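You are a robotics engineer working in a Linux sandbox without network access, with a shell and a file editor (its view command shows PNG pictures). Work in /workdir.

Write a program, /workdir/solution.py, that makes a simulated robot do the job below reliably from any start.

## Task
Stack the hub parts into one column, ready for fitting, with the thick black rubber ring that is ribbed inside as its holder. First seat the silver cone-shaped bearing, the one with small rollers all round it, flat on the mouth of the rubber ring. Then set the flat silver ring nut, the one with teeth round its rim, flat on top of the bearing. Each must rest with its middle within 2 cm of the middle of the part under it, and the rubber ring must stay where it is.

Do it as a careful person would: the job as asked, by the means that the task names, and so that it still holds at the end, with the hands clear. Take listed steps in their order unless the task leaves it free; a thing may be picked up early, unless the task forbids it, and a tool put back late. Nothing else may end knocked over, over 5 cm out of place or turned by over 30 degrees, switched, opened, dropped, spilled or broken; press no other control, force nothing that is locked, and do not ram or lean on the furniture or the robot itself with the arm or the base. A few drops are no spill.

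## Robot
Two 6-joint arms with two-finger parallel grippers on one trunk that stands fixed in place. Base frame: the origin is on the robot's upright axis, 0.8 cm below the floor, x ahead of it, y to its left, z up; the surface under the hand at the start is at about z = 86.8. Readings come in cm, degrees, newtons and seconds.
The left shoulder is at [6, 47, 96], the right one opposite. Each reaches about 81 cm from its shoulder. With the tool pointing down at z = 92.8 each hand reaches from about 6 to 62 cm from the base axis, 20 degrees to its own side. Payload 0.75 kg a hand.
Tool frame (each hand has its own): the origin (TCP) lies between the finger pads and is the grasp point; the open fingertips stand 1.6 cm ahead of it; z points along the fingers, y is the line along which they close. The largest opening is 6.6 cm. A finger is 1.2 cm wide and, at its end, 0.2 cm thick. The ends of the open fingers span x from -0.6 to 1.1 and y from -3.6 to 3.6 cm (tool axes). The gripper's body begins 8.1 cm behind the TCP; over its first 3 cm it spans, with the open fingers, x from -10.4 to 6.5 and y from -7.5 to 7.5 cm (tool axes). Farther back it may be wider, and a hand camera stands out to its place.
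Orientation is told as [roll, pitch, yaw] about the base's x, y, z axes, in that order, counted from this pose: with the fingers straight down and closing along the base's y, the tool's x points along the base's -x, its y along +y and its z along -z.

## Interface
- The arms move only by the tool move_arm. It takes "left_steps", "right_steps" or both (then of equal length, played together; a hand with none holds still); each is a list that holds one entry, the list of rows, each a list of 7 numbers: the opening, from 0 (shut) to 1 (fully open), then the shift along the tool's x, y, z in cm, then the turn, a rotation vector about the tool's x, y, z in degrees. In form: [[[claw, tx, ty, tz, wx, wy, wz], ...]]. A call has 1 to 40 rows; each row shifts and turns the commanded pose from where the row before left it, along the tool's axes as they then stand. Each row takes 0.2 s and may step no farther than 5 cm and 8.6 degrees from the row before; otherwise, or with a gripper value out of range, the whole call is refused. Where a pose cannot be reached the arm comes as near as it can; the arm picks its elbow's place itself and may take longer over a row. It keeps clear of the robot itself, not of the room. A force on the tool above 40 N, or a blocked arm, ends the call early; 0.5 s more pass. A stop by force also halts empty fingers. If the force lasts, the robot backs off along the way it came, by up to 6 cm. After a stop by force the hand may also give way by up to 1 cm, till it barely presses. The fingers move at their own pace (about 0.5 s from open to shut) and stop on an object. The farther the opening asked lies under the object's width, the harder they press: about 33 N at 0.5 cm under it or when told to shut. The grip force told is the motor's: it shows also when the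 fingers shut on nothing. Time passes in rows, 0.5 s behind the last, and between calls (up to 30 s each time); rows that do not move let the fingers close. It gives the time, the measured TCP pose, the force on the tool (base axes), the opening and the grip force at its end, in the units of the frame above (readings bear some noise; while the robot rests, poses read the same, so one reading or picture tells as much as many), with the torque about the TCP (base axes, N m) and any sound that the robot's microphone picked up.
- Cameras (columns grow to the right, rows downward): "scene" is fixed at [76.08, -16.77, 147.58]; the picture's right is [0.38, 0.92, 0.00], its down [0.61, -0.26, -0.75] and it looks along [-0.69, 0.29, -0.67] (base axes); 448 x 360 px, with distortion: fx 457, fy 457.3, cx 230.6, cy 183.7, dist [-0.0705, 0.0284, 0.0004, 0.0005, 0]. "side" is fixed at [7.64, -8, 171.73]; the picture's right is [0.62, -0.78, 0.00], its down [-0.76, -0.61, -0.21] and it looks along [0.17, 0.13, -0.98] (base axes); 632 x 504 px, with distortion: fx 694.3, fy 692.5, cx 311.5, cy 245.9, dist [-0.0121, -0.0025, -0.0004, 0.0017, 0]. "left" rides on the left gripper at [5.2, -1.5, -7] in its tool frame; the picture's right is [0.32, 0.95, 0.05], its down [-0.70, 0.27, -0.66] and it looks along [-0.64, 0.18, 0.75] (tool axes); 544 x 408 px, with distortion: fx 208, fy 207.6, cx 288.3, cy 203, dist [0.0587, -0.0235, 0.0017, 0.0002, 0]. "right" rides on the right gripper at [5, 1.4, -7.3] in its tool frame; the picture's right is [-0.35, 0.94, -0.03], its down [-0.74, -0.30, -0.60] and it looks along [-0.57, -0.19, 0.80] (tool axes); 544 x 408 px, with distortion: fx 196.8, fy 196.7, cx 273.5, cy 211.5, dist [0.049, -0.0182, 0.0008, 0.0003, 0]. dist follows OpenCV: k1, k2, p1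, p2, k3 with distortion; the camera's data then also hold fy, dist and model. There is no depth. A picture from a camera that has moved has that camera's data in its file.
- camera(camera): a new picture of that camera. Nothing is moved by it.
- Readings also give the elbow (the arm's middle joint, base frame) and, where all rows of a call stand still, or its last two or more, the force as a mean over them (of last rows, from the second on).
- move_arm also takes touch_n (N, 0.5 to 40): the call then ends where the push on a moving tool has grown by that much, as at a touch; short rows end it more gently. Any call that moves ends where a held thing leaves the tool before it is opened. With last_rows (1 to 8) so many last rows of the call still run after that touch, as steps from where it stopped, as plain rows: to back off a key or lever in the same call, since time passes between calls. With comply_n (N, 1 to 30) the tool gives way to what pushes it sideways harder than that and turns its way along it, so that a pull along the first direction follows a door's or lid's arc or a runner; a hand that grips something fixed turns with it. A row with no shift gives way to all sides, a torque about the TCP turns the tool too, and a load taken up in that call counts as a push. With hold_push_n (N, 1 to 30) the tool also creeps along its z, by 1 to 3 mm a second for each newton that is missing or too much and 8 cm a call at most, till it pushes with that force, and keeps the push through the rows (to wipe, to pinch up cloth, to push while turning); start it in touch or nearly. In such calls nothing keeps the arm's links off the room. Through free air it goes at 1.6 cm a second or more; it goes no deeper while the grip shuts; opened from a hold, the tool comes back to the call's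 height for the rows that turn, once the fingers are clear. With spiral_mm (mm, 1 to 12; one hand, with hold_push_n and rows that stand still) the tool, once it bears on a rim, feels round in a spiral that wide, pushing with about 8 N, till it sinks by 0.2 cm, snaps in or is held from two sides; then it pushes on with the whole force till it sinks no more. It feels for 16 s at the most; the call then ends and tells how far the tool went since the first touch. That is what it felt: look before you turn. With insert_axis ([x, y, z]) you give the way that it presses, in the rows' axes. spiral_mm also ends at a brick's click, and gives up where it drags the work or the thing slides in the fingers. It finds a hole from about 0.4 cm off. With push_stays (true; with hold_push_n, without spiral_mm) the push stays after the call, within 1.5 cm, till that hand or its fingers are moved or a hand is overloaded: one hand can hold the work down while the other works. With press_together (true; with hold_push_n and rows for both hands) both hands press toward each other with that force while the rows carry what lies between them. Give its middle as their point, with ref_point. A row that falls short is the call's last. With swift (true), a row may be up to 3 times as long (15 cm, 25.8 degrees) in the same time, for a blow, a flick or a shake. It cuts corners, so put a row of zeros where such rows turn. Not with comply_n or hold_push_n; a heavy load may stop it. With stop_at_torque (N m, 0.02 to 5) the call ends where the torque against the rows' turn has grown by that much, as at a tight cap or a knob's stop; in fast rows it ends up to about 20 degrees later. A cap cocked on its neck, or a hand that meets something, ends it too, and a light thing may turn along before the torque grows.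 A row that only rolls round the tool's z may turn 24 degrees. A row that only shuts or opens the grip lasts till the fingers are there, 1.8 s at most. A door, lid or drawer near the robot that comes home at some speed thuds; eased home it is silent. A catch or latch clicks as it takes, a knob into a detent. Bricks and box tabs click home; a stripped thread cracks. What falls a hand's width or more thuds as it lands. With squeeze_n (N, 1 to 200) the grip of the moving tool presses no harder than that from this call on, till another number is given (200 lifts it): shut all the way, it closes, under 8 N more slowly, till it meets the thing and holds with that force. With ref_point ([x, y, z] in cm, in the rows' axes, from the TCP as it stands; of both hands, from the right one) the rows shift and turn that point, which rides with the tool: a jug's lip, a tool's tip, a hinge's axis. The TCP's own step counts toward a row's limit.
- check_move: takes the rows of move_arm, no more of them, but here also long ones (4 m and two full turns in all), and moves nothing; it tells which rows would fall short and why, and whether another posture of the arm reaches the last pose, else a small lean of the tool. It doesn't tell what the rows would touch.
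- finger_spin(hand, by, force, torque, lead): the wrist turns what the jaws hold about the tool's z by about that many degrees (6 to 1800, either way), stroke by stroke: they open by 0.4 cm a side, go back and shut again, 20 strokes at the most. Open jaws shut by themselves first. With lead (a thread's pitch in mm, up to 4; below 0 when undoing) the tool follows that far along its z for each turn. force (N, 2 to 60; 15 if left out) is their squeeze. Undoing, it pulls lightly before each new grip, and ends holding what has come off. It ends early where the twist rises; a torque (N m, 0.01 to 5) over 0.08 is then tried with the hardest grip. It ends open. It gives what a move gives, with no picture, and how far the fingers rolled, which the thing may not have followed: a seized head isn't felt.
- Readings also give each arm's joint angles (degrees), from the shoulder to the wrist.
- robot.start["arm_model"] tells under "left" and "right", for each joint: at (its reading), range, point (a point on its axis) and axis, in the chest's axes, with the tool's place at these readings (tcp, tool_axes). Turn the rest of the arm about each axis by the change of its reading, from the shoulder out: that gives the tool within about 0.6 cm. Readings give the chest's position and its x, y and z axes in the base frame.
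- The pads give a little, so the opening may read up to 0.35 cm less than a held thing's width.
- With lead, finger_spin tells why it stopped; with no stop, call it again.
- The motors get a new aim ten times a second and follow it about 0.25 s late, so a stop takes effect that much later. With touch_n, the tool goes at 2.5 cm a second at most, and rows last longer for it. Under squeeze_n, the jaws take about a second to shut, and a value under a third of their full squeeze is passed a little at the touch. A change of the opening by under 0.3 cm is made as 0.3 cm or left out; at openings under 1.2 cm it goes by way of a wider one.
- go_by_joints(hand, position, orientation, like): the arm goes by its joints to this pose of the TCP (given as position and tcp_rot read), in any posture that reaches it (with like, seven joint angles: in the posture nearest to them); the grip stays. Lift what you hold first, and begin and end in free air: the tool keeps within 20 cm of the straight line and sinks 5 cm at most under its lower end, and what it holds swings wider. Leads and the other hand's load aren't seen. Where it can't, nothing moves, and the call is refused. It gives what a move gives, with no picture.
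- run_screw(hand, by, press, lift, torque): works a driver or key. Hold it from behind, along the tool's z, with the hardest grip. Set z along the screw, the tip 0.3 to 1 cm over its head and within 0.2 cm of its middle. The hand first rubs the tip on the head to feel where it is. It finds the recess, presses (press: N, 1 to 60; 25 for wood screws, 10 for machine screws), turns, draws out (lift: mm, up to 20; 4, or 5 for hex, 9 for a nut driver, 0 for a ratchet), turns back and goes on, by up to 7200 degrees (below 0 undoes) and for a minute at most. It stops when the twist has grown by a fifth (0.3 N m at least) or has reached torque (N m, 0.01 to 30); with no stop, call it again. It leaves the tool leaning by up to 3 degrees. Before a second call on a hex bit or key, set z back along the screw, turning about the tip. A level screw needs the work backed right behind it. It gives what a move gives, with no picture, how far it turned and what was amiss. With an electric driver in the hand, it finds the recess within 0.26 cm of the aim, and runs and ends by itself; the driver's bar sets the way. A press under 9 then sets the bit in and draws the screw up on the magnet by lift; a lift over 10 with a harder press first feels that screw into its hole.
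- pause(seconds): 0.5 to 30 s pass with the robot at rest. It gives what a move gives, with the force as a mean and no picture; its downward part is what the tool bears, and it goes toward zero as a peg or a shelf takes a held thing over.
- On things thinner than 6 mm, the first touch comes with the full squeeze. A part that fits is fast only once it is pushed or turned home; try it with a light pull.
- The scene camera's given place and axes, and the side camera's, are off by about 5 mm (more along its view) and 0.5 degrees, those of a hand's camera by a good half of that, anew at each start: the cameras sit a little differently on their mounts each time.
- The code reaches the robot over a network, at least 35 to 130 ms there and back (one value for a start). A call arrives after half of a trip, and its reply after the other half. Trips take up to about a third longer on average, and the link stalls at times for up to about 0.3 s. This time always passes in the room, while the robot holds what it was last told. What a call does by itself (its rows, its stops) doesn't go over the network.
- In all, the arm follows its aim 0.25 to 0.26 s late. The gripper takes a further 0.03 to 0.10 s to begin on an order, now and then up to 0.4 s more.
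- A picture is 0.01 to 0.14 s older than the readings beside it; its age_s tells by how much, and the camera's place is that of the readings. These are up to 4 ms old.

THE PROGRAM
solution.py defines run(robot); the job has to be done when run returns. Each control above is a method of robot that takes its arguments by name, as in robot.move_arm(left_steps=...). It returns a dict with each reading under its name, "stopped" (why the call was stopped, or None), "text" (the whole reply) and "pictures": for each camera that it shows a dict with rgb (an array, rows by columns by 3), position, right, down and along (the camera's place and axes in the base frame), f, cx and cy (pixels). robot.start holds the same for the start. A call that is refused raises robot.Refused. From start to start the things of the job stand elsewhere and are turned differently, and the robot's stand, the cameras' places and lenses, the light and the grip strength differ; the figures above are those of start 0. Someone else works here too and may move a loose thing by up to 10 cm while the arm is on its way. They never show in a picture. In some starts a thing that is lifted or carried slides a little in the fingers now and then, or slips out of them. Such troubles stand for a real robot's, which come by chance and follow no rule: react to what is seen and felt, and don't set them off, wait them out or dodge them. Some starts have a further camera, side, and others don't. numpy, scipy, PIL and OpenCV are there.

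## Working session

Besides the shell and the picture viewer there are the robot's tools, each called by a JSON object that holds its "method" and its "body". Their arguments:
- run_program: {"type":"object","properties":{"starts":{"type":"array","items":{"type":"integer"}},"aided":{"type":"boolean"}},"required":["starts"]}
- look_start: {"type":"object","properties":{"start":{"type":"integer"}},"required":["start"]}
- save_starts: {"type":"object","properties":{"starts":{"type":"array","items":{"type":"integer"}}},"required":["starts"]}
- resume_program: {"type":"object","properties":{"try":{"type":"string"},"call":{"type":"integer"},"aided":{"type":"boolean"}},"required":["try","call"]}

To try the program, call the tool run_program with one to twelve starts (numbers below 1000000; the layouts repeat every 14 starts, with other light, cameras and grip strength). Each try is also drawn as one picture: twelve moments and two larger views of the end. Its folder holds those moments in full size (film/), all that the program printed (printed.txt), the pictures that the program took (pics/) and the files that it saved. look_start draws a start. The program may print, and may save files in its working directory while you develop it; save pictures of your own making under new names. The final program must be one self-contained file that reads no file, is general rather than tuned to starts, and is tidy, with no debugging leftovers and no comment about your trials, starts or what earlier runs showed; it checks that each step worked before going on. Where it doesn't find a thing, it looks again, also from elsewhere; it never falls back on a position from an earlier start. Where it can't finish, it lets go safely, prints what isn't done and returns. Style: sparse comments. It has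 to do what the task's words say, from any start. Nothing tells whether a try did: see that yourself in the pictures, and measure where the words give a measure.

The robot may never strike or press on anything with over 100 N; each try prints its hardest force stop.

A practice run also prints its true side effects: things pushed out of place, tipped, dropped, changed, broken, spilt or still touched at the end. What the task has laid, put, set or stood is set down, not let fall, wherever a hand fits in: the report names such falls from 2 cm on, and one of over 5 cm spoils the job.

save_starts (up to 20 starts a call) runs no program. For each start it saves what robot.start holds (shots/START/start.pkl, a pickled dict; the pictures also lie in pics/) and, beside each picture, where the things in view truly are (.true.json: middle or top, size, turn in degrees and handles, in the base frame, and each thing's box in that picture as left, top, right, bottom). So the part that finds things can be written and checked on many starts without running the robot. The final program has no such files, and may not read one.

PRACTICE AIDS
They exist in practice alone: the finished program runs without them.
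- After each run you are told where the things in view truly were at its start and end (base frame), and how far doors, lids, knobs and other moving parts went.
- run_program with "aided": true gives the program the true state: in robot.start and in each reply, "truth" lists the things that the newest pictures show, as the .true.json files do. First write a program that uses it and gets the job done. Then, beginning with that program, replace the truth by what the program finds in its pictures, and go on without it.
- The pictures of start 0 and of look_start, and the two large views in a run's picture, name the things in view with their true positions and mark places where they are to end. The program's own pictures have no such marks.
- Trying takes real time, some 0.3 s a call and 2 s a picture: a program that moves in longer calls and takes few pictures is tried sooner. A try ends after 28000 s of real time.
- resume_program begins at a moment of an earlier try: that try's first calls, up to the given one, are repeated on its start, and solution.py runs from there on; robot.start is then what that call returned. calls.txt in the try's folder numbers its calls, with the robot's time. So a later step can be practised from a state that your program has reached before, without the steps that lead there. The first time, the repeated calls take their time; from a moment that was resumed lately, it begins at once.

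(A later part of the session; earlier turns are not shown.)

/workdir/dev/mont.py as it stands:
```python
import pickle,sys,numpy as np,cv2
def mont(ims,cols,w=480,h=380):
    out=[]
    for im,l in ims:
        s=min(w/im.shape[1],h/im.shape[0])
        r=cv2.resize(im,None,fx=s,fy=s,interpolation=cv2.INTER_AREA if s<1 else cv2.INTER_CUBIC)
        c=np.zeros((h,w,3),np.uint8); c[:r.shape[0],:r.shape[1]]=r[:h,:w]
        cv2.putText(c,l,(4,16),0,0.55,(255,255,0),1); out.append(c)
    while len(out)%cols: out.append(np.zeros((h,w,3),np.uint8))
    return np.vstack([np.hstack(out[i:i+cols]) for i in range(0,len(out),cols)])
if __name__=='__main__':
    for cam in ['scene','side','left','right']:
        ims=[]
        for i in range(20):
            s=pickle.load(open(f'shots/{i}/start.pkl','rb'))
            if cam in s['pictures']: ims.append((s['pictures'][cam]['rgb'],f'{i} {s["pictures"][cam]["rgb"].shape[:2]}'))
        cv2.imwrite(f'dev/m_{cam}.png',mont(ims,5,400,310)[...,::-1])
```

View /workdir/dev/m_scene.png

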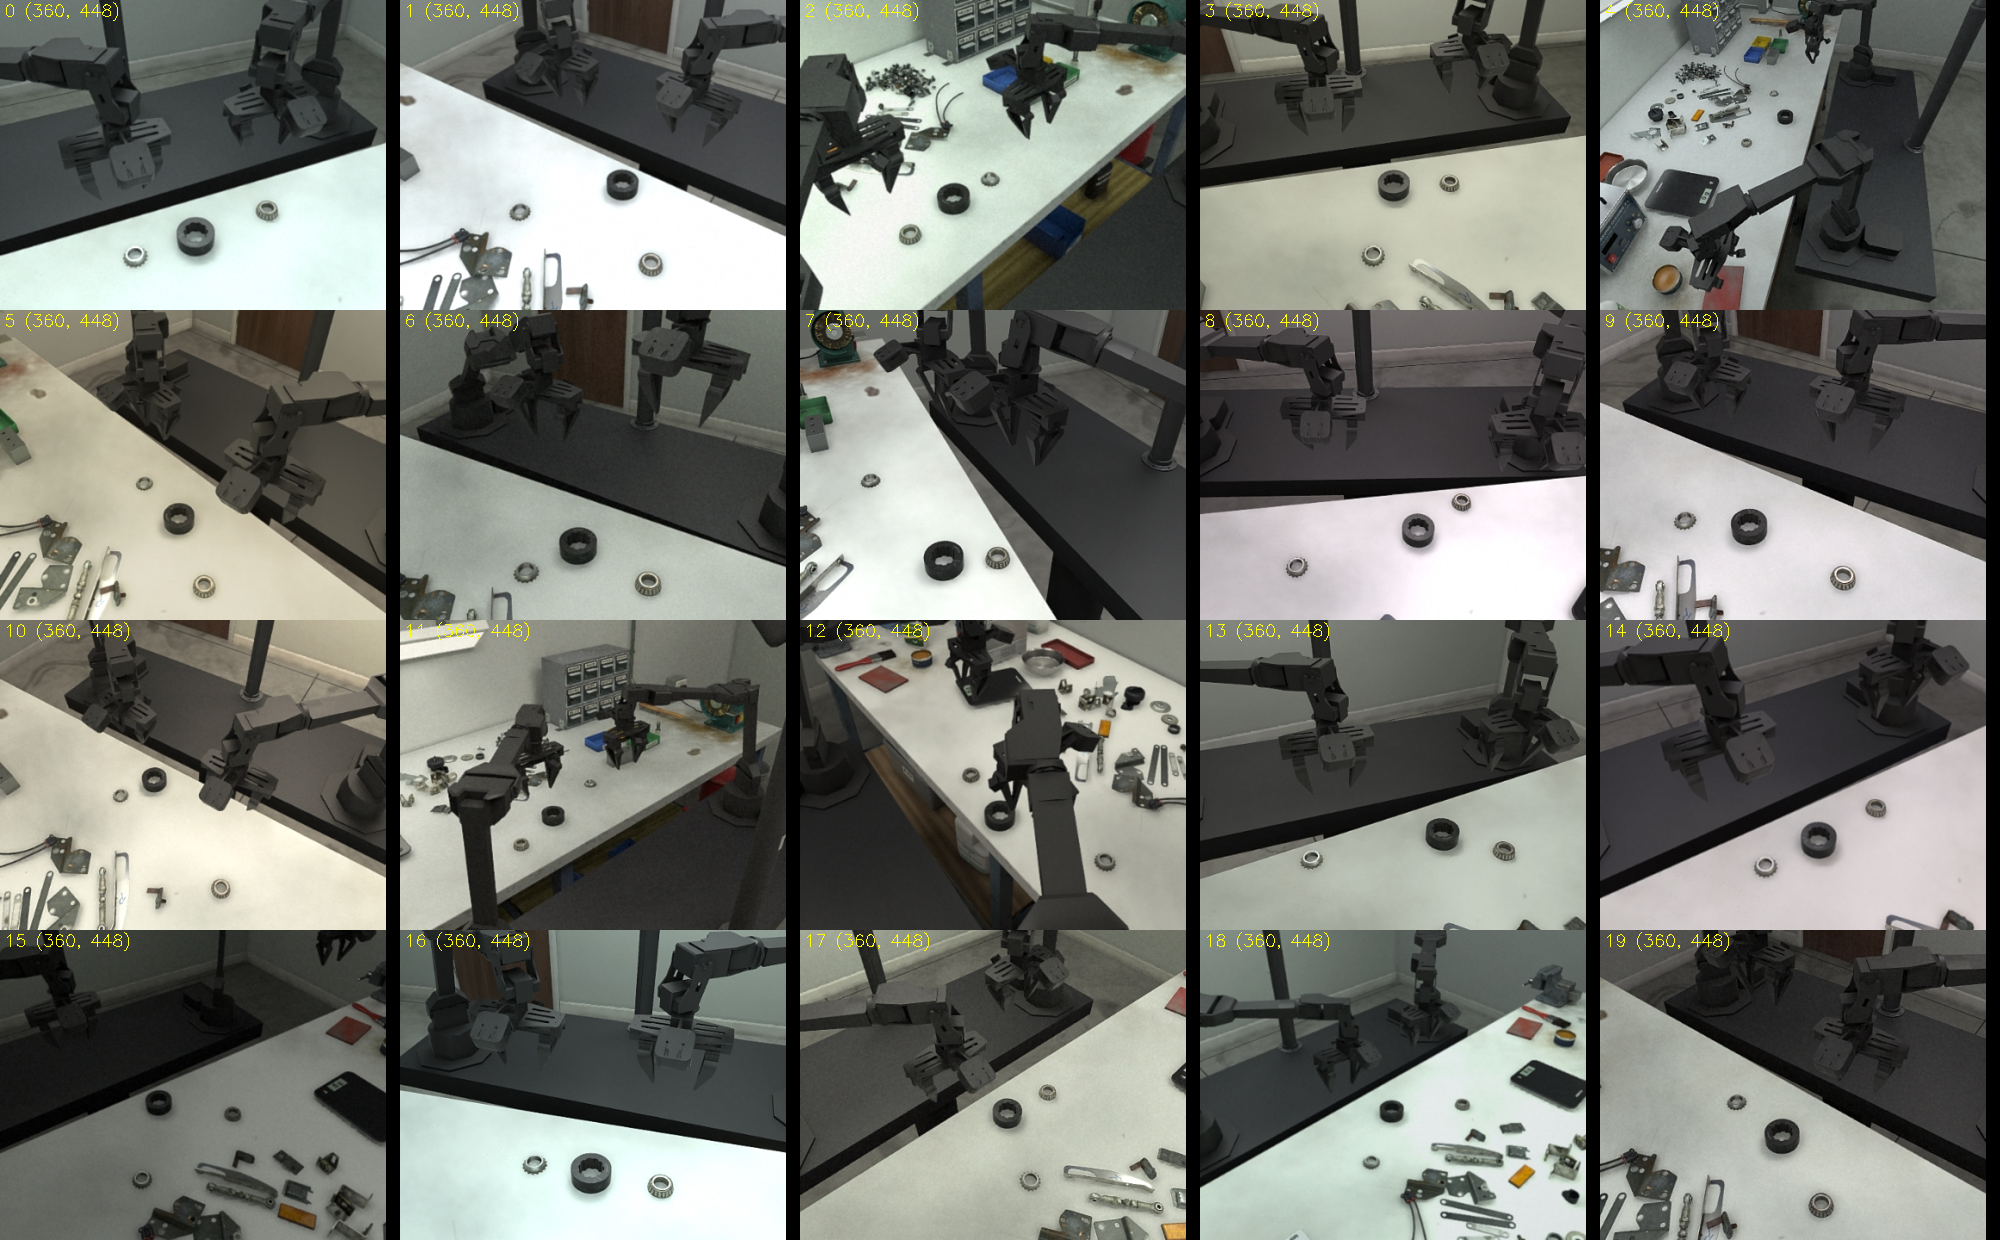

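View /workdir/dev/m_side.png

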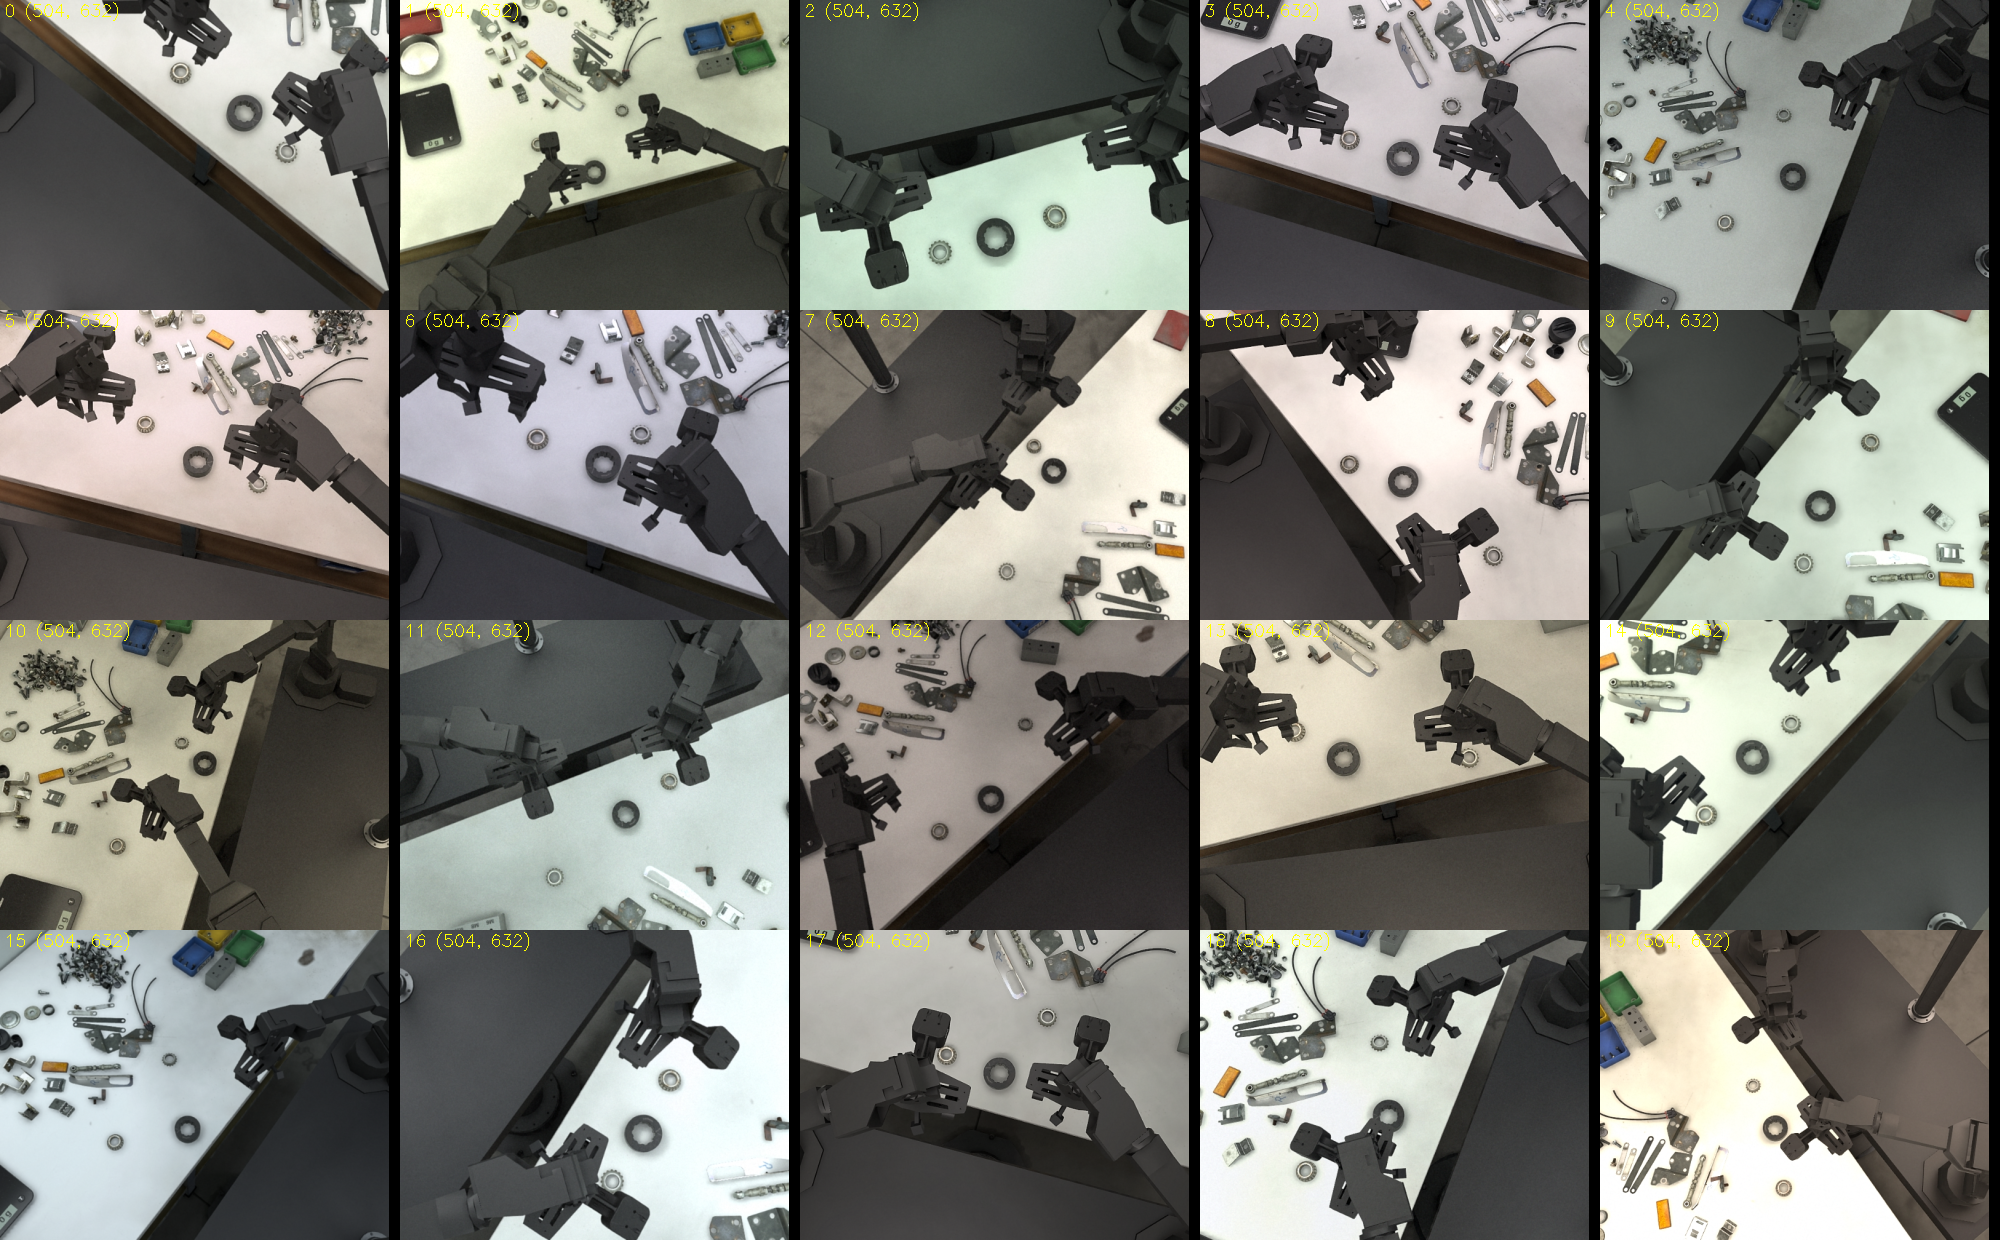

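View /workdir/dev/m_left.png

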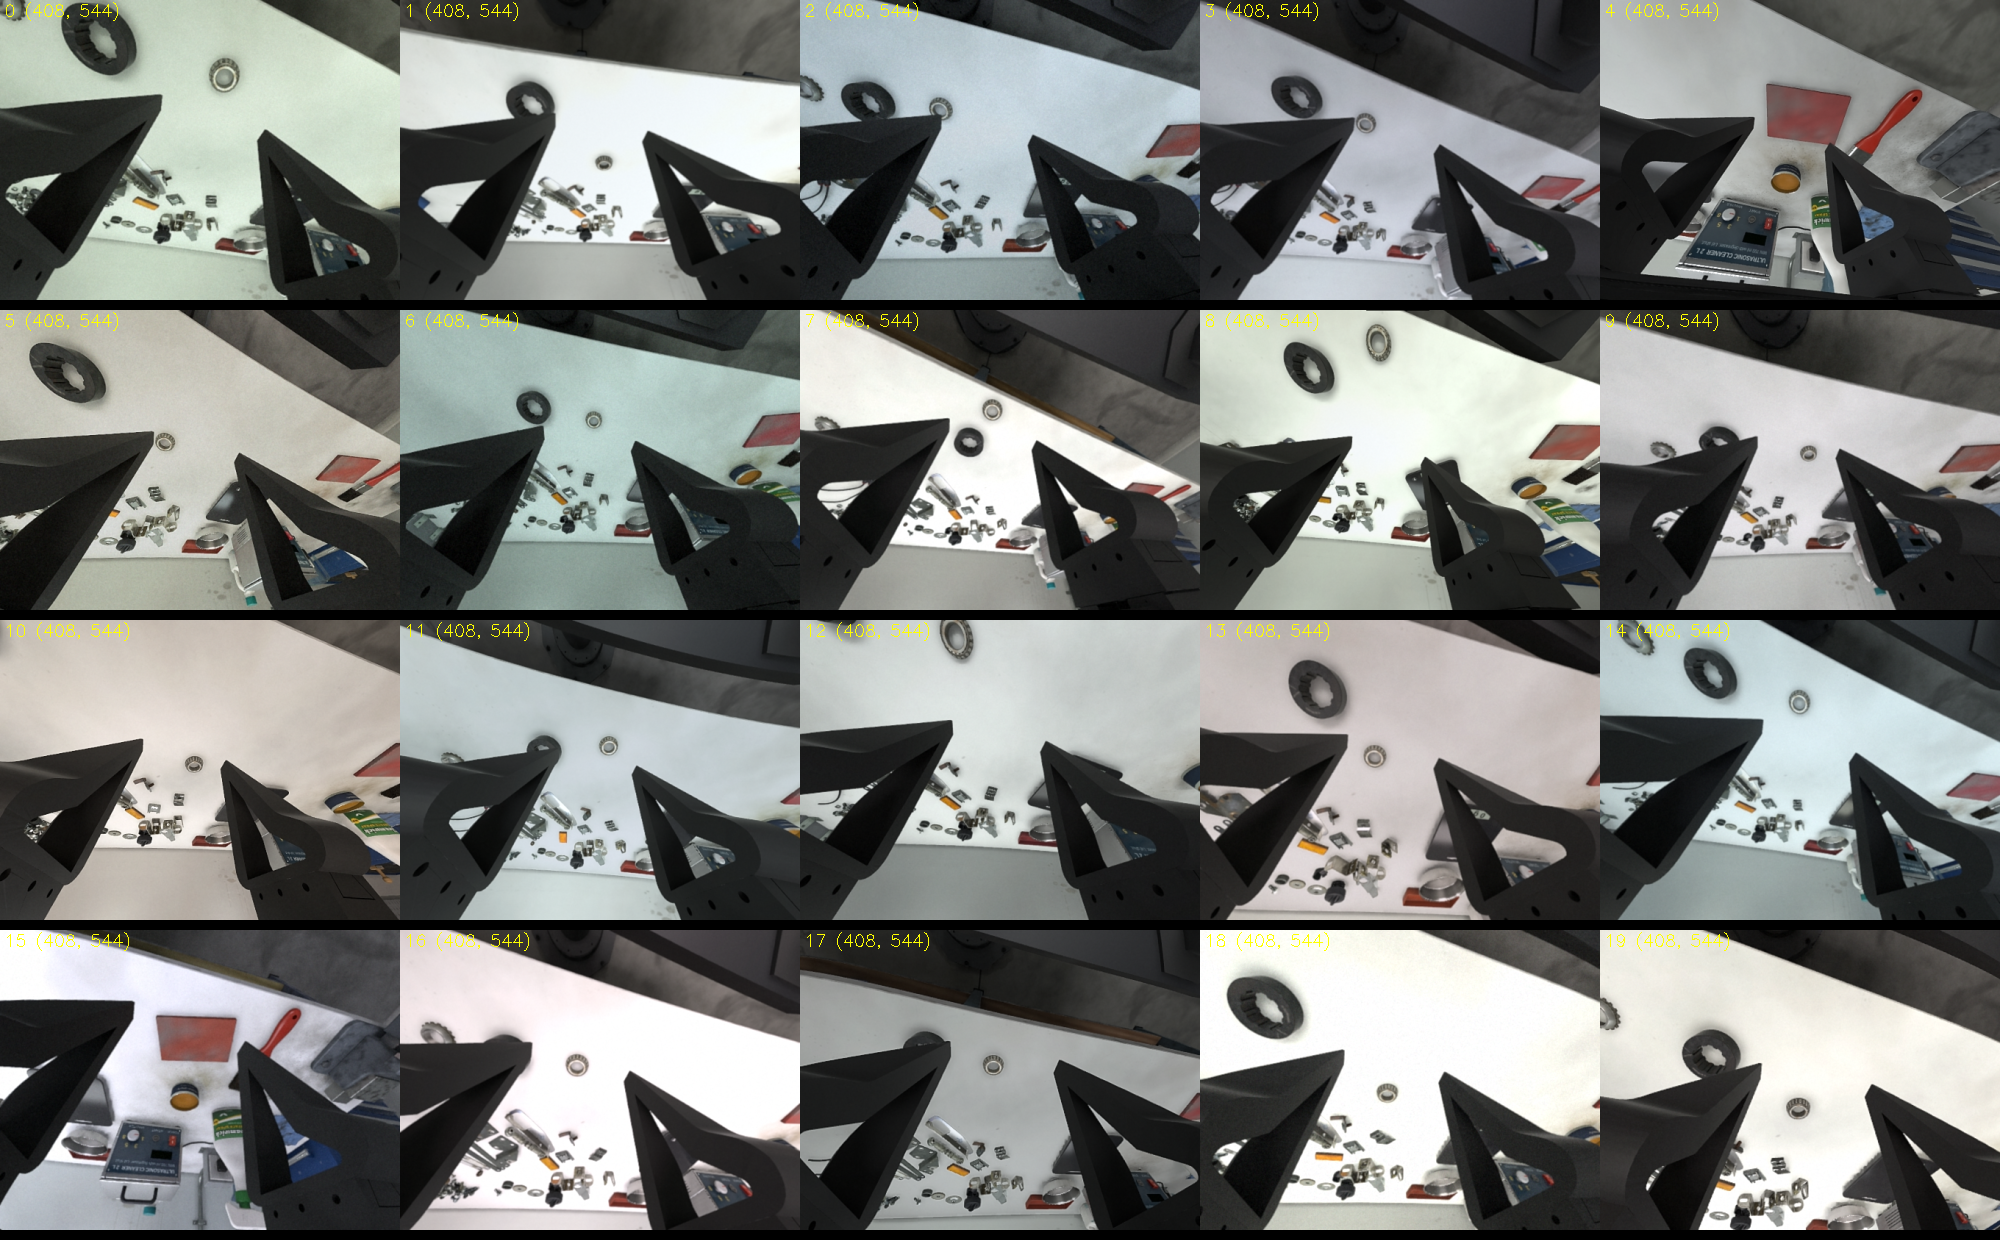

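View /workdir/dev/m_right.png

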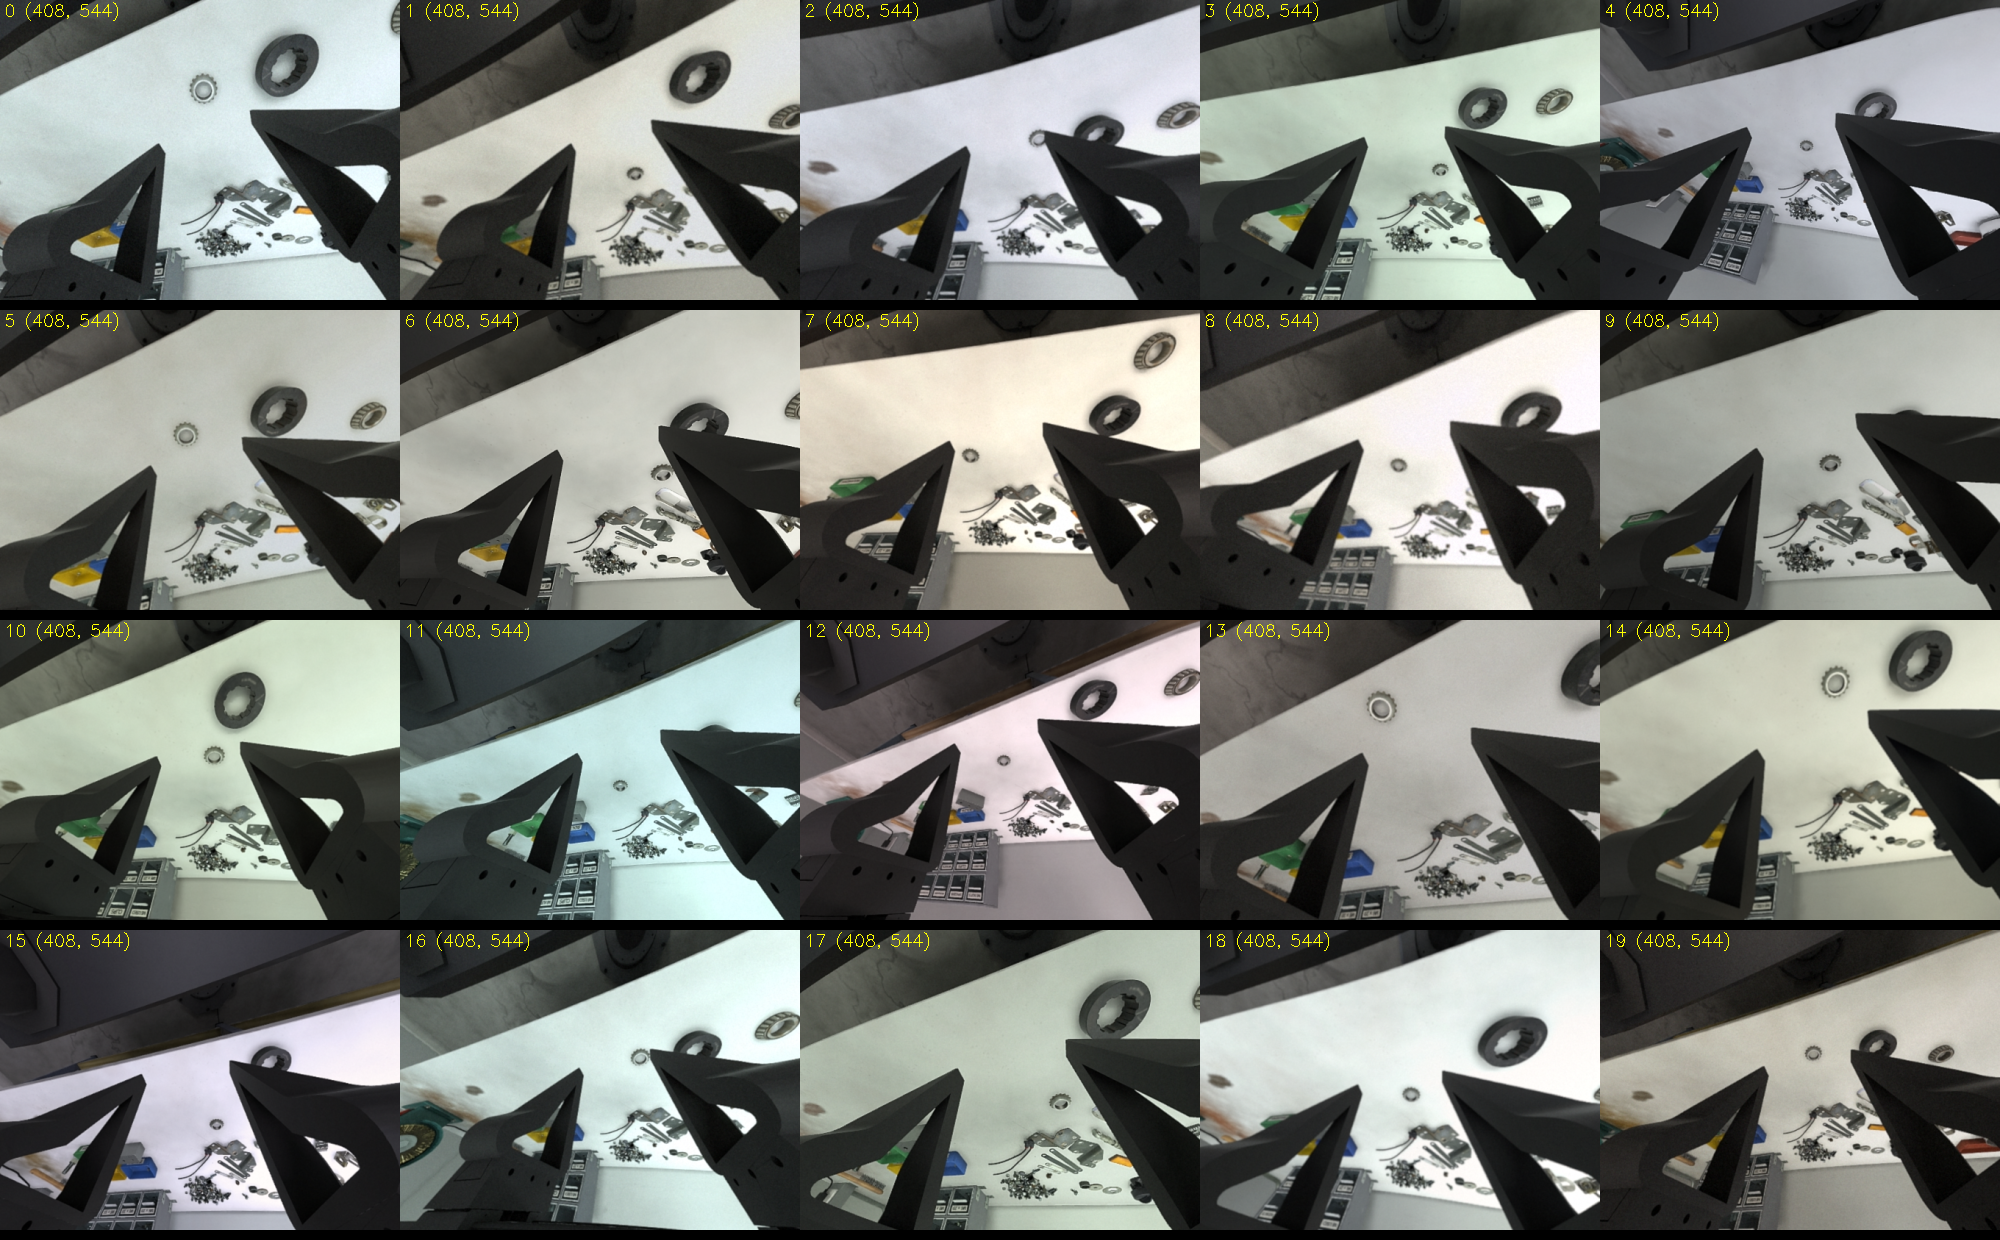

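```bash
cd /workdir; cat > dev/crops.py <<'E'
import pickle,json,sys,numpy as np,cv2
sys.path.insert(0,'dev')
from mont import mont
ims=[]
for name in ['taper roller bearing','toothed ring nut','ribbed rubber ring']:
    L=[]
    for i in range(20):
        s=pickle.load(open(f'shots/{i}/start.pkl','rb'))
        for cam,p in s['pictures'].items():
            for t in json.load(open(f'shots/{i}/pics/000_{cam}.true.json'))['things']:
                if t['name']==name and 'box' in t:
                    l,tp,r,b=t['box']; H,W=p['rgb'].shape[:2]
                    if l<4 or tp<4 or r>W-4 or b>H-4: continue
                    L.append((cam,(r-l)*(b-tp),p['rgb'][tp-4:b+4,l-4:r+4],f'{i} {cam}'))
    for cams,n in ((['scene'],5),(['side'],2),(['left','right'],5)):
        M=sorted([x for x in L if x[0] in cams],key=lambda x:-x[1])[:n]
        ims+=[(x[2],x[3]) for x in M]
cv2.imwrite('dev/crops.png',mont(ims,6,250,220)[...,::-1])
E
python3 dev/crops.py; python3 -c "
import pickle,json,glob
names={}
for i in range(20):
    for f in glob.glob(f'shots/{i}/pics/*.true.json'):
        for t in json.load(open(f))['things']:
            names.setdefault(t['name'],{})[i]=t
import numpy as np
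for n,d in names.items():
    c=np.array([t['centre'] for t in d.values() if 'centre' in t])
    t=list(d.values())[0]
    if len(c): print(n,len(d),t.get('size'),c.min(0),c.max(0))
"
```

```text
taper roller bearing 20 [4.6, 4.5, 1.5] [28.4  8.  85.8] [50.  28.6 87.6]
ribbed rubber ring 20 [7.1, 7.1, 2.8] [33.2 -6.3 86.5] [44.4 13.8 88.3]
toothed ring nut 20 [4.4, 4.4, 1.1] [ 34.1 -26.4  85.6] [53.8  8.9 87.4]
push-fit air connector 19 [2.9, 2.9, 1.3] [ 59.9 -26.   86.4] [66.2 -8.4 88.2]
rusty stud hook 17 [5.5, 3.6, 2.2] [57.4  0.3 86.2] [67.  21.7 88. ]
rusty mounting plate 18 [10.4, 9.5, 1.3] [ 59.9 -19.5  85.7] [65.4 -1.9 87.5]
long guard bracket 18 [19.0, 3.7, 1.8] [59.7 -3.9 86. ] [65.4 14.3 87.8]
adjustable link rod 18 [1.8, 2.2, 10.8] [62.  -7.  86.1] [68.  10.8 87.9]
bolt gauge block 10 [11.0, 4.4, 5.0] [ 51.9 -48.6  87.8] [ 59.6 -36.7  89.4]
grey mounting plate 10 [10.1, 9.0, 1.6] [ 68.  -13.6  85.9] [73.8  7.  87.7]
rod end 12 [2.4, 1.5, 5.3] [67.3  4.2 85.8] [72.9 15.6 87.6]
air tube 10 None [ 68.6 -26.5  85.6] [ 72.9 -19.1  87.4]
stepped clamp 15 [7.1, 3.6, 1.3] [61.5 10.8 85.7] [71.6 31.9 87.5]
slide clip 10 [6.3, 4.3, 1.0] [69.7 12.3 85.6] [74.8 22.5 87.4]
long link strap 1 [16.7, 1.7, 0.2] [74.4 -7.8 86.9] [74.4 -7.8 86.9]
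parts scale tare button 11 None [52.8 35.6 87. ] [59.  51.2 88.8]
parts scale 7 [17.0, 22.0, 1.8] [57.5 45.9 86. ] [65.4 54.7 87.8]
scouring pad 2 None [35.3 73.5 86. ] [42. 78. 87.]
grease brush 2 [22.0, 5.1, 1.7] [35.9 88.5 86.4] [42.7 93.  87.3]
grease tin 2 [7.4, 7.2, 4.0] [51.3 74.4 87.5] [58.  78.8 88.5]
spray bottle 2 [11.1, 5.8, 27.0] [57.4 89.4 99. ] [64.3 93.7 99.9]
cleaner timer dial 1 None [66.8 62.4 91.8] [66.8 62.4 91.8]
cleaner power switch 1 None [67.8 73.9 91.5] [67.8 73.9 91.5]
cleaner start button 1 None [68.  68.8 91.3] [68.  68.8 91.3]
vice jaw 2 None [ 26.7 109.5  91.8] [ 33.8 114.2  92.7]
cleaner lid 1 None [ 77.1  67.3 103.1] [ 77.1  67.3 103.1]
channel bracket 3 [3.6, 3.6, 3.6] [69.4 27.1 86.9] [73.2 35.7 88. ]
tall panel bracket 3 [8.6, 2.9, 3.6] [77.3 22.  87.9] [83.1 31.9 88. ]
amber reflector 3 [7.4, 3.1, 0.8] [75.8  9.9 85.7] [78.9 18.5 86.6]
vice screw bar 1 None [ 24.1 114.4  91. ] [ 24.1 114.4  91. ]
```

View /workdir/dev/crops.png

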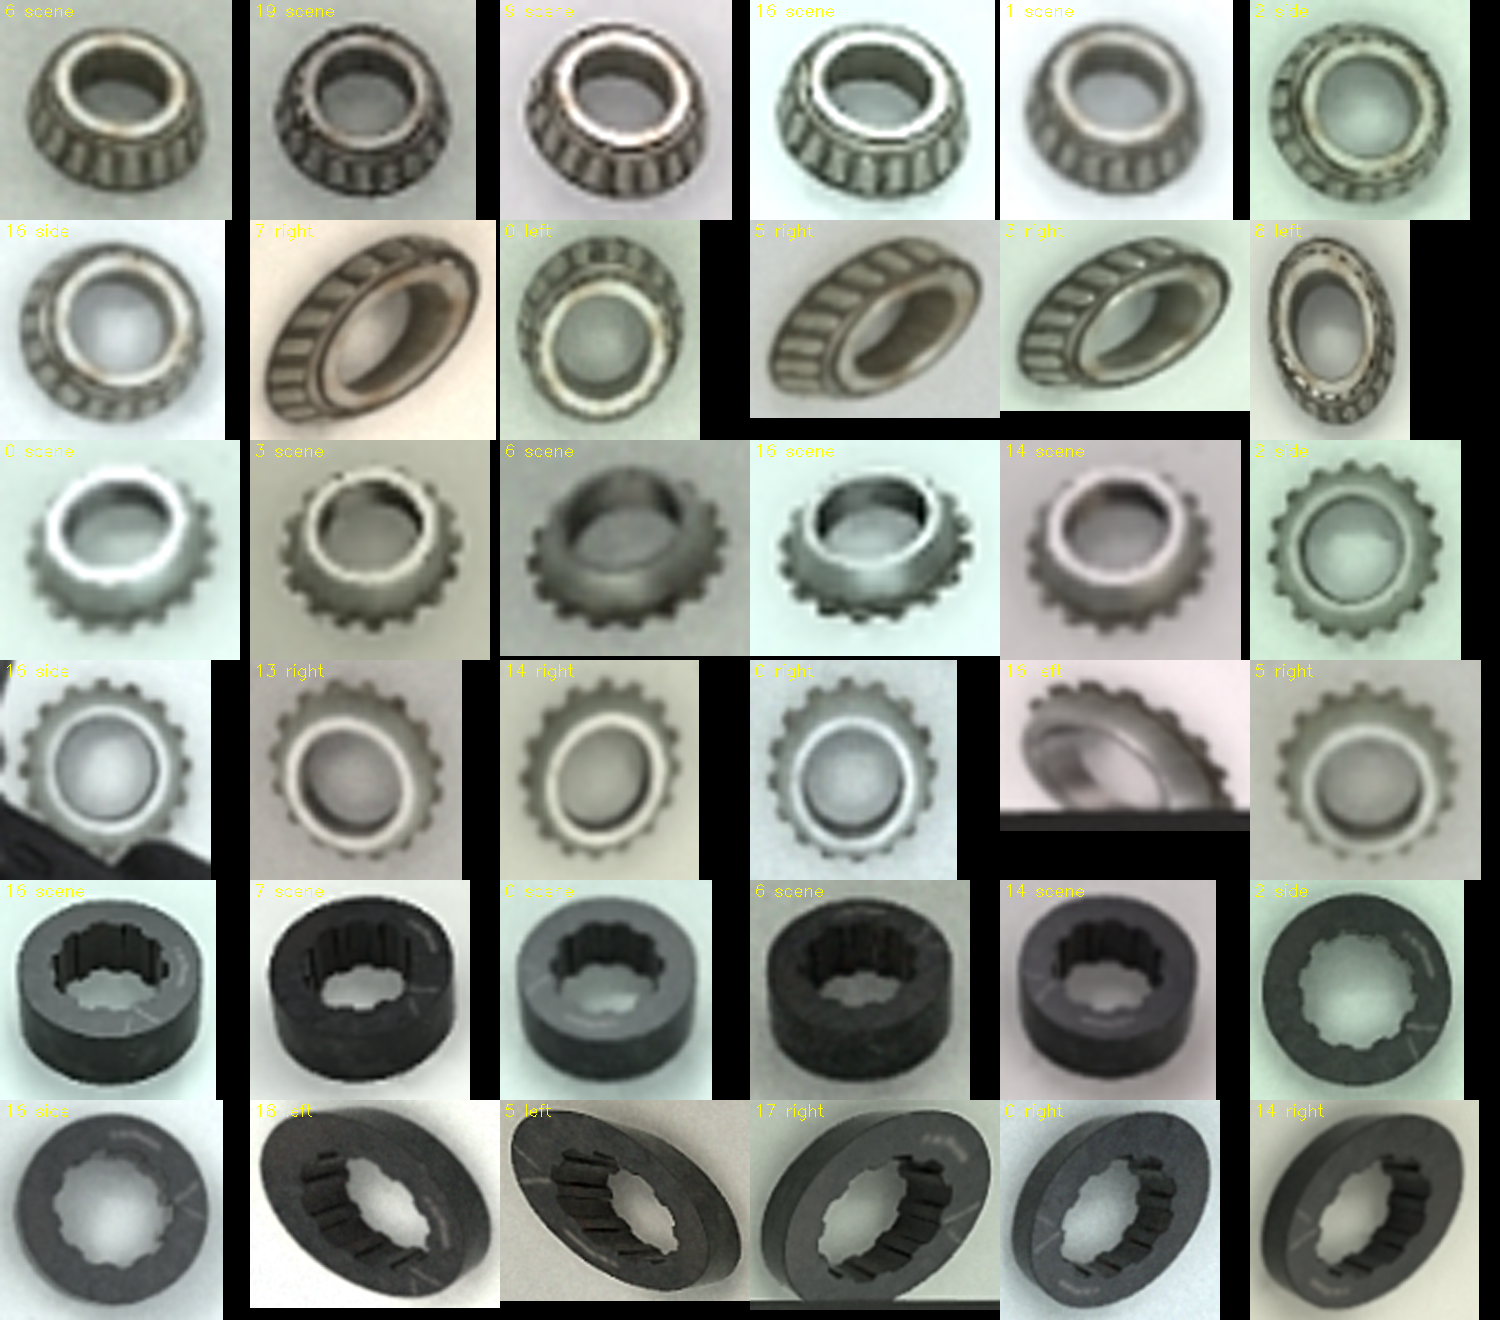

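```bash
cd /workdir; cat > solution.py <<'E'
import numpy as np, pickle
from scipy.spatial.transform import Rotation as Rot
R0=np.diag([-1.,1,-1])
def pose(r,h):
    return np.array(r[h+'_position'],float), Rot.from_euler('xyz',r[h+'_tcp_rot'],degrees=True).as_matrix()@R0
def run(robot):
    log=[('start',None,robot.start)]
    r=robot.start
    T={t['name']:t for t in r['truth']}
    h='left'
    def show(tag,r):
        print(tag,r['time'],r[h+'_position'],r[h+'_tcp_rot'],r[h+'_wrist_force'],r[h+'_opening'],r[h+'_gripper_force'],r['stopped'],list(r['pictures']))
    def move(d,claw=1,rot=None,n=None,**kw):
        nonlocal r
        p,R=pose(r,h)
        d=R0.T@np.array(d,float)
        n=n or max(1,int(np.ceil(np.linalg.norm(d)/2)))
        rows=[[claw,*(d/n),0,0,0]]*n
        r=robot.move_arm(**{h+'_steps':[[list(map(float,x)) for x in rows]]},**kw)
        log.append(('move',h,r)); show('move %s'%np.round(R0@d,2),r)
    def cam(c):
        q=robot.camera(camera=c); log.append(('cam',c,q))
        print('  cam',c,q['time'],[(t['name'][:8],t['centre'],t['tilt']) for t in q['truth'] if t['name'][:5] in('taper','tooth','ribbe')])
    for h,name in (('left','taper roller bearing'),('right','toothed ring nut')):
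        c=np.array(T[name]['centre']); zt=T[name]['foot_top_z'][0]
        move([0,0,0]);
        if h=='left': print(r['text'])
        move([0,0,0])
        for z in (12,7,4):
            for k in range(3):
                move(np.array([c[0],c[1],zt+z])-pose(r,h)[0])
            cam(h)
        cam('scene');cam('side')
        for k in range(14):
            move([0,0,-0.3])
            if r[h+'_wrist_force'][2]>15: break
        cam(h)
        move([0,0,0.5])
        move([0,0,0],claw=0,n=3)
        cam(h)
        move([0,0,3],claw=0,n=5)
        cam(h);cam('scene')
        move([0,0,-4],claw=0,n=10,touch_n=4)
        print(r['text'])
        cam(h)
        move([0,0,0],claw=1,n=3)
        move([0,0,12])
        cam(h)
    pickle.dump(log,open('log.pkl','wb'))
E
```

```text
(no output)
```

{"method": "run_program", "body": {"starts": [0], "aided": true}}

```text
start 0: the program crashed; ended at 5 s after 6 calls; force stops 0; side effects: none; picture: runs/002_start0/film.png
truly, at the start (base frame, cm): taper roller bearing middle [34.1, 15.4, 87.6], turned 177.0 degrees; ribbed rubber ring middle [35.0, -0.5, 88.2], turned -94.0 degrees; toothed ring nut middle [34.1, -12.1, 87.4], turned 120.0 degrees; push-fit air connector middle [61.5, -17.0, 88.2], turned 165.0 degrees; rusty stud hook middle [60.8, 9.4, 87.9], turned -121.0 degrees; rusty mounting plate middle [61.7, -10.5, 87.4], turned -58.0 degrees; long guard bracket middle [61.8, 5.8, 87.7], turned -145.0 degrees; adjustable link rod middle [64.1, 2.1, 87.8], turned 129.0 degrees; bolt gauge block middle [54.7, -43.0, 89.3], turned -92.0 degrees; grey mounting plate middle [69.4, -2.9, 87.6], turned 45.0 degrees; rod end middle [69.4, 6.6, 87.6], turned 129.0 degrees; air tube middle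 [68.9, -24.6, 87.4]; stepped clamp middle [69.1, 25.0, 87.4], turned 23.0 degrees; slide clip middle [72.0, 14.6, 87.3], turned -147.0 degrees; air tube middle [72.9, -24.2, 87.3]; long link strap middle [74.4, -7.8, 86.9], turned -151.0 degrees
truly, at the end (base frame, cm): taper roller bearing middle [34.1, 15.4, 87.6], turned 177.0 degrees; ribbed rubber ring middle [35.0, -0.5, 88.2], turned -94.0 degrees; toothed ring nut middle [34.1, -12.1, 87.4], turned 120.0 degrees; rusty stud hook middle [60.8, 9.4, 87.9], turned -121.0 degrees; long guard bracket middle [61.8, 5.8, 87.7], turned -145.0 degrees; push-fit air connector middle [61.5, -17.0, 88.2], turned 165.0 degrees; rusty mounting plate middle [61.7, -10.5, 87.4], turned -58.0 degrees; adjustable link rod middle [64.1, 2.1, 87.8], turned 129.0 degrees; stepped clamp middle [69.1, 25.0, 87.4], turned 23.0 degrees; rod end middle [69.4, 6.6, 87.6], turned 129.0 degrees; slide clip middle [72.0, 14.6, 87.3], turned -147.0 degrees; bolt gauge block middle [54.7, -43.0, 89.3], turned -92.0 degrees; grey mounting plate middle [69.4, -2.9, 87.6], turned 45.0 degrees; air tube middle [68.9, -24.6, 87.4]; air tube middle [72.9, -24.2, 87.3]; long link strap middle [74.4, -7.8, 86.9], turned -151.0 degrees
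move [0. 0. 0.] 0.8 [32.81, 13.42, 104.58] [0.7, 0.5, -0.1] [-4.5, 6.3, -4.2] 6.59 0.0 None []
time: 0.8
left_position: [32.81, 13.42, 104.58]
left_tcp_rot: [0.7, 0.5, -0.1]
left_wrist_force: [-4.5, 6.3, -4.2]
left_mean force: [-3.61, 4.2, -3.61]
left_torque: [-0.36, -0.26, -0.01]
left_opening: 6.59
left_gripper_force: 0.0
left_joint angles: [51.4, 14.5, 0.0, 73.5, 0.0, 92.8, 51.3]
left_elbow: [14.3, 36.58, 123.49]
right_position: [33.42, -11.86, 104.68]
right_tcp_rot: [-0.7, 0.3, 0.1]
right_wrist_force: [-4.5, -8.3, -5.8]
right_mean force: [-3.97, -5.37, -3.94]
right_torque: [0.36, -0.17, 0.04]
right_opening: 6.59
right_gripper_force: 0.0
right_joint angles: [52.1, 17.9, 0.0, 68.4, -0.1, 94.5, 52.0]
right_elbow: [15.11, -35.29, 122.7]
left joints allow a turn about the tool's z of: [220.0, -120.0]
chest position: [-0.01, 0.01, 96.0]
chest axes: [[1.0, 0.0, 0.0], [0.0, 1.0, 0.0], [0.0, 0.0, 1.0]]
move [0. 0. 0.] 1.6 [32.81, 13.42, 104.58] [0.7, 0.5, -0.1] [-4.2, 5.9, -4.3] 6.59 0.0 None []
move [ 1.29  1.98 -5.78] 2.9 [34.04, 15.22, 98.6] [1.1, 0.9, 0.0] [10.3, -11.6, 4.7] 6.59 0.0 None []
move [0.06 0.18 0.2 ] 3.7 [34.16, 15.39, 98.49] [1.2, 1.0, 0.0] [9.6, -12.8, 2.1] 6.59 0.1 None []
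move [-0.06  0.01  0.31] 4.5 [34.14, 15.47, 98.49] [1.3, 1.1, 0.0] [8.5, -8.9, -1.8] 6.59 0.0 None []
Traceback (most recent call last):
  File "solution.py", line 32, in run
    cam(h)
    ~~~^^^
  File "solution.py", line 23, in cam
    print('  cam',c,q['time'],[(t['name'][:8],t['centre'],t['tilt']) for t in q['truth'] if t['name'][:5] in('taper','tooth','ribbe')])
                    ~^^^^^^^^
KeyError: 'time'
```

{"method": "save_starts", "body": {"starts": [20,21,22,23,24,25,26,27,28,29,30,31,32,33,34,35,36,37,38,39]}}

```text
shots/20: start.pkl, pics/000_scene.true.json, pics/000_right.true.json, pics/000_left.true.json, pics/000_side.true.json
shots/21: start.pkl, pics/000_scene.true.json, pics/000_right.true.json, pics/000_left.true.json, pics/000_side.true.json
shots/22: start.pkl, pics/000_scene.true.json, pics/000_right.true.json, pics/000_left.true.json, pics/000_side.true.json
shots/23: start.pkl, pics/000_scene.true.json, pics/000_right.true.json, pics/000_left.true.json, pics/000_side.true.json
shots/24: start.pkl, pics/000_scene.true.json, pics/000_right.true.json, pics/000_left.true.json, pics/000_side.true.json
shots/25: start.pkl, pics/000_scene.true.json, pics/000_right.true.json, pics/000_left.true.json, pics/000_side.true.json
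shots/26: start.pkl, pics/000_scene.true.json, pics/000_right.true.json, pics/000_left.true.json, pics/000_side.true.json
shots/27: start.pkl, pics/000_scene.true.json, pics/000_right.true.json, pics/000_left.true.json, pics/000_side.true.json
shots/28: start.pkl, pics/000_scene.true.json, pics/000_right.true.json, pics/000_left.true.json, pics/000_side.true.json
shots/29: start.pkl, pics/000_scene.true.json, pics/000_right.true.json, pics/000_left.true.json, pics/000_side.true.json
shots/30: start.pkl, pics/000_scene.true.json, pics/000_right.true.json, pics/000_left.true.json, pics/000_side.true.json
shots/31: start.pkl, pics/000_scene.true.json, pics/000_right.true.json, pics/000_left.true.json, pics/000_side.true.json
shots/32: start.pkl, pics/000_scene.true.json, pics/000_right.true.json, pics/000_left.true.json, pics/000_side.true.json
shots/33: start.pkl, pics/000_scene.true.json, pics/000_right.true.json, pics/000_left.true.json, pics/000_side.true.json
shots/34: start.pkl, pics/000_scene.true.json, pics/000_right.true.json, pics/000_left.true.json, pics/000_side.true.json
shots/35: start.pkl, pics/000_scene.true.json, pics/000_right.true.json, pics/000_left.true.json, pics/000_side.true.json
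shots/36: start.pkl, pics/000_scene.true.json, pics/000_right.true.json, pics/000_left.true.json, pics/000_side.true.json
shots/37: start.pkl, pics/000_scene.true.json, pics/000_right.true.json, pics/000_left.true.json, pics/000_side.true.json
shots/38: start.pkl, pics/000_scene.true.json, pics/000_right.true.json, pics/000_left.true.json, pics/000_side.true.json
shots/39: start.pkl, pics/000_scene.true.json, pics/000_right.true.json, pics/000_left.true.json, pics/000_side.true.json
```

```bash
cd /workdir; sed -i "s/print('  cam',c,q\['time'\],/print('  cam',c,/; s/^def run(robot):/import builtins\nF=open('out.txt','w')\ndef print(*a): builtins.print(*a,file=F,flush=True)\ndef run(robot):/; s/        if h=='left': print(r\['text'\])/        if h=='left': q=robot.camera(camera=h); print({k:v for k,v in q.items() if k not in ('truth','pictures')})/" solution.py; sed -i "s/        print(r\['text'\])/        print(r['text'][:300] if h=='left' else '')/" solution.py; ls runs/002_start0 runs/002_start0/*/; cat runs/002_start0/calls.txt
```

```text
runs/002_start0:
calls.txt
film
film.png
pics
printed.txt
solution.py

runs/002_start0/film/:
00_0s.png
01_0s.png
02_0s.png
03_0s.png
04_0s.png
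05_0s.png
06_5s.png
07_5s.png
08_5s.png
09_5s.png
10_5s.png
11_5s.png

runs/002_start0/pics/:
000_left.json
000_left.png
000_right.json
000_right.png
000_scene.json
000_scene.png
000_side.json
000_side.png
006_left.json
006_left.png
1 0.8 s move_arm
2 1.6 s move_arm
3 2.9 s move_arm
4 3.7 s move_arm
5 4.5 s move_arm
6 4.5 s camera
```

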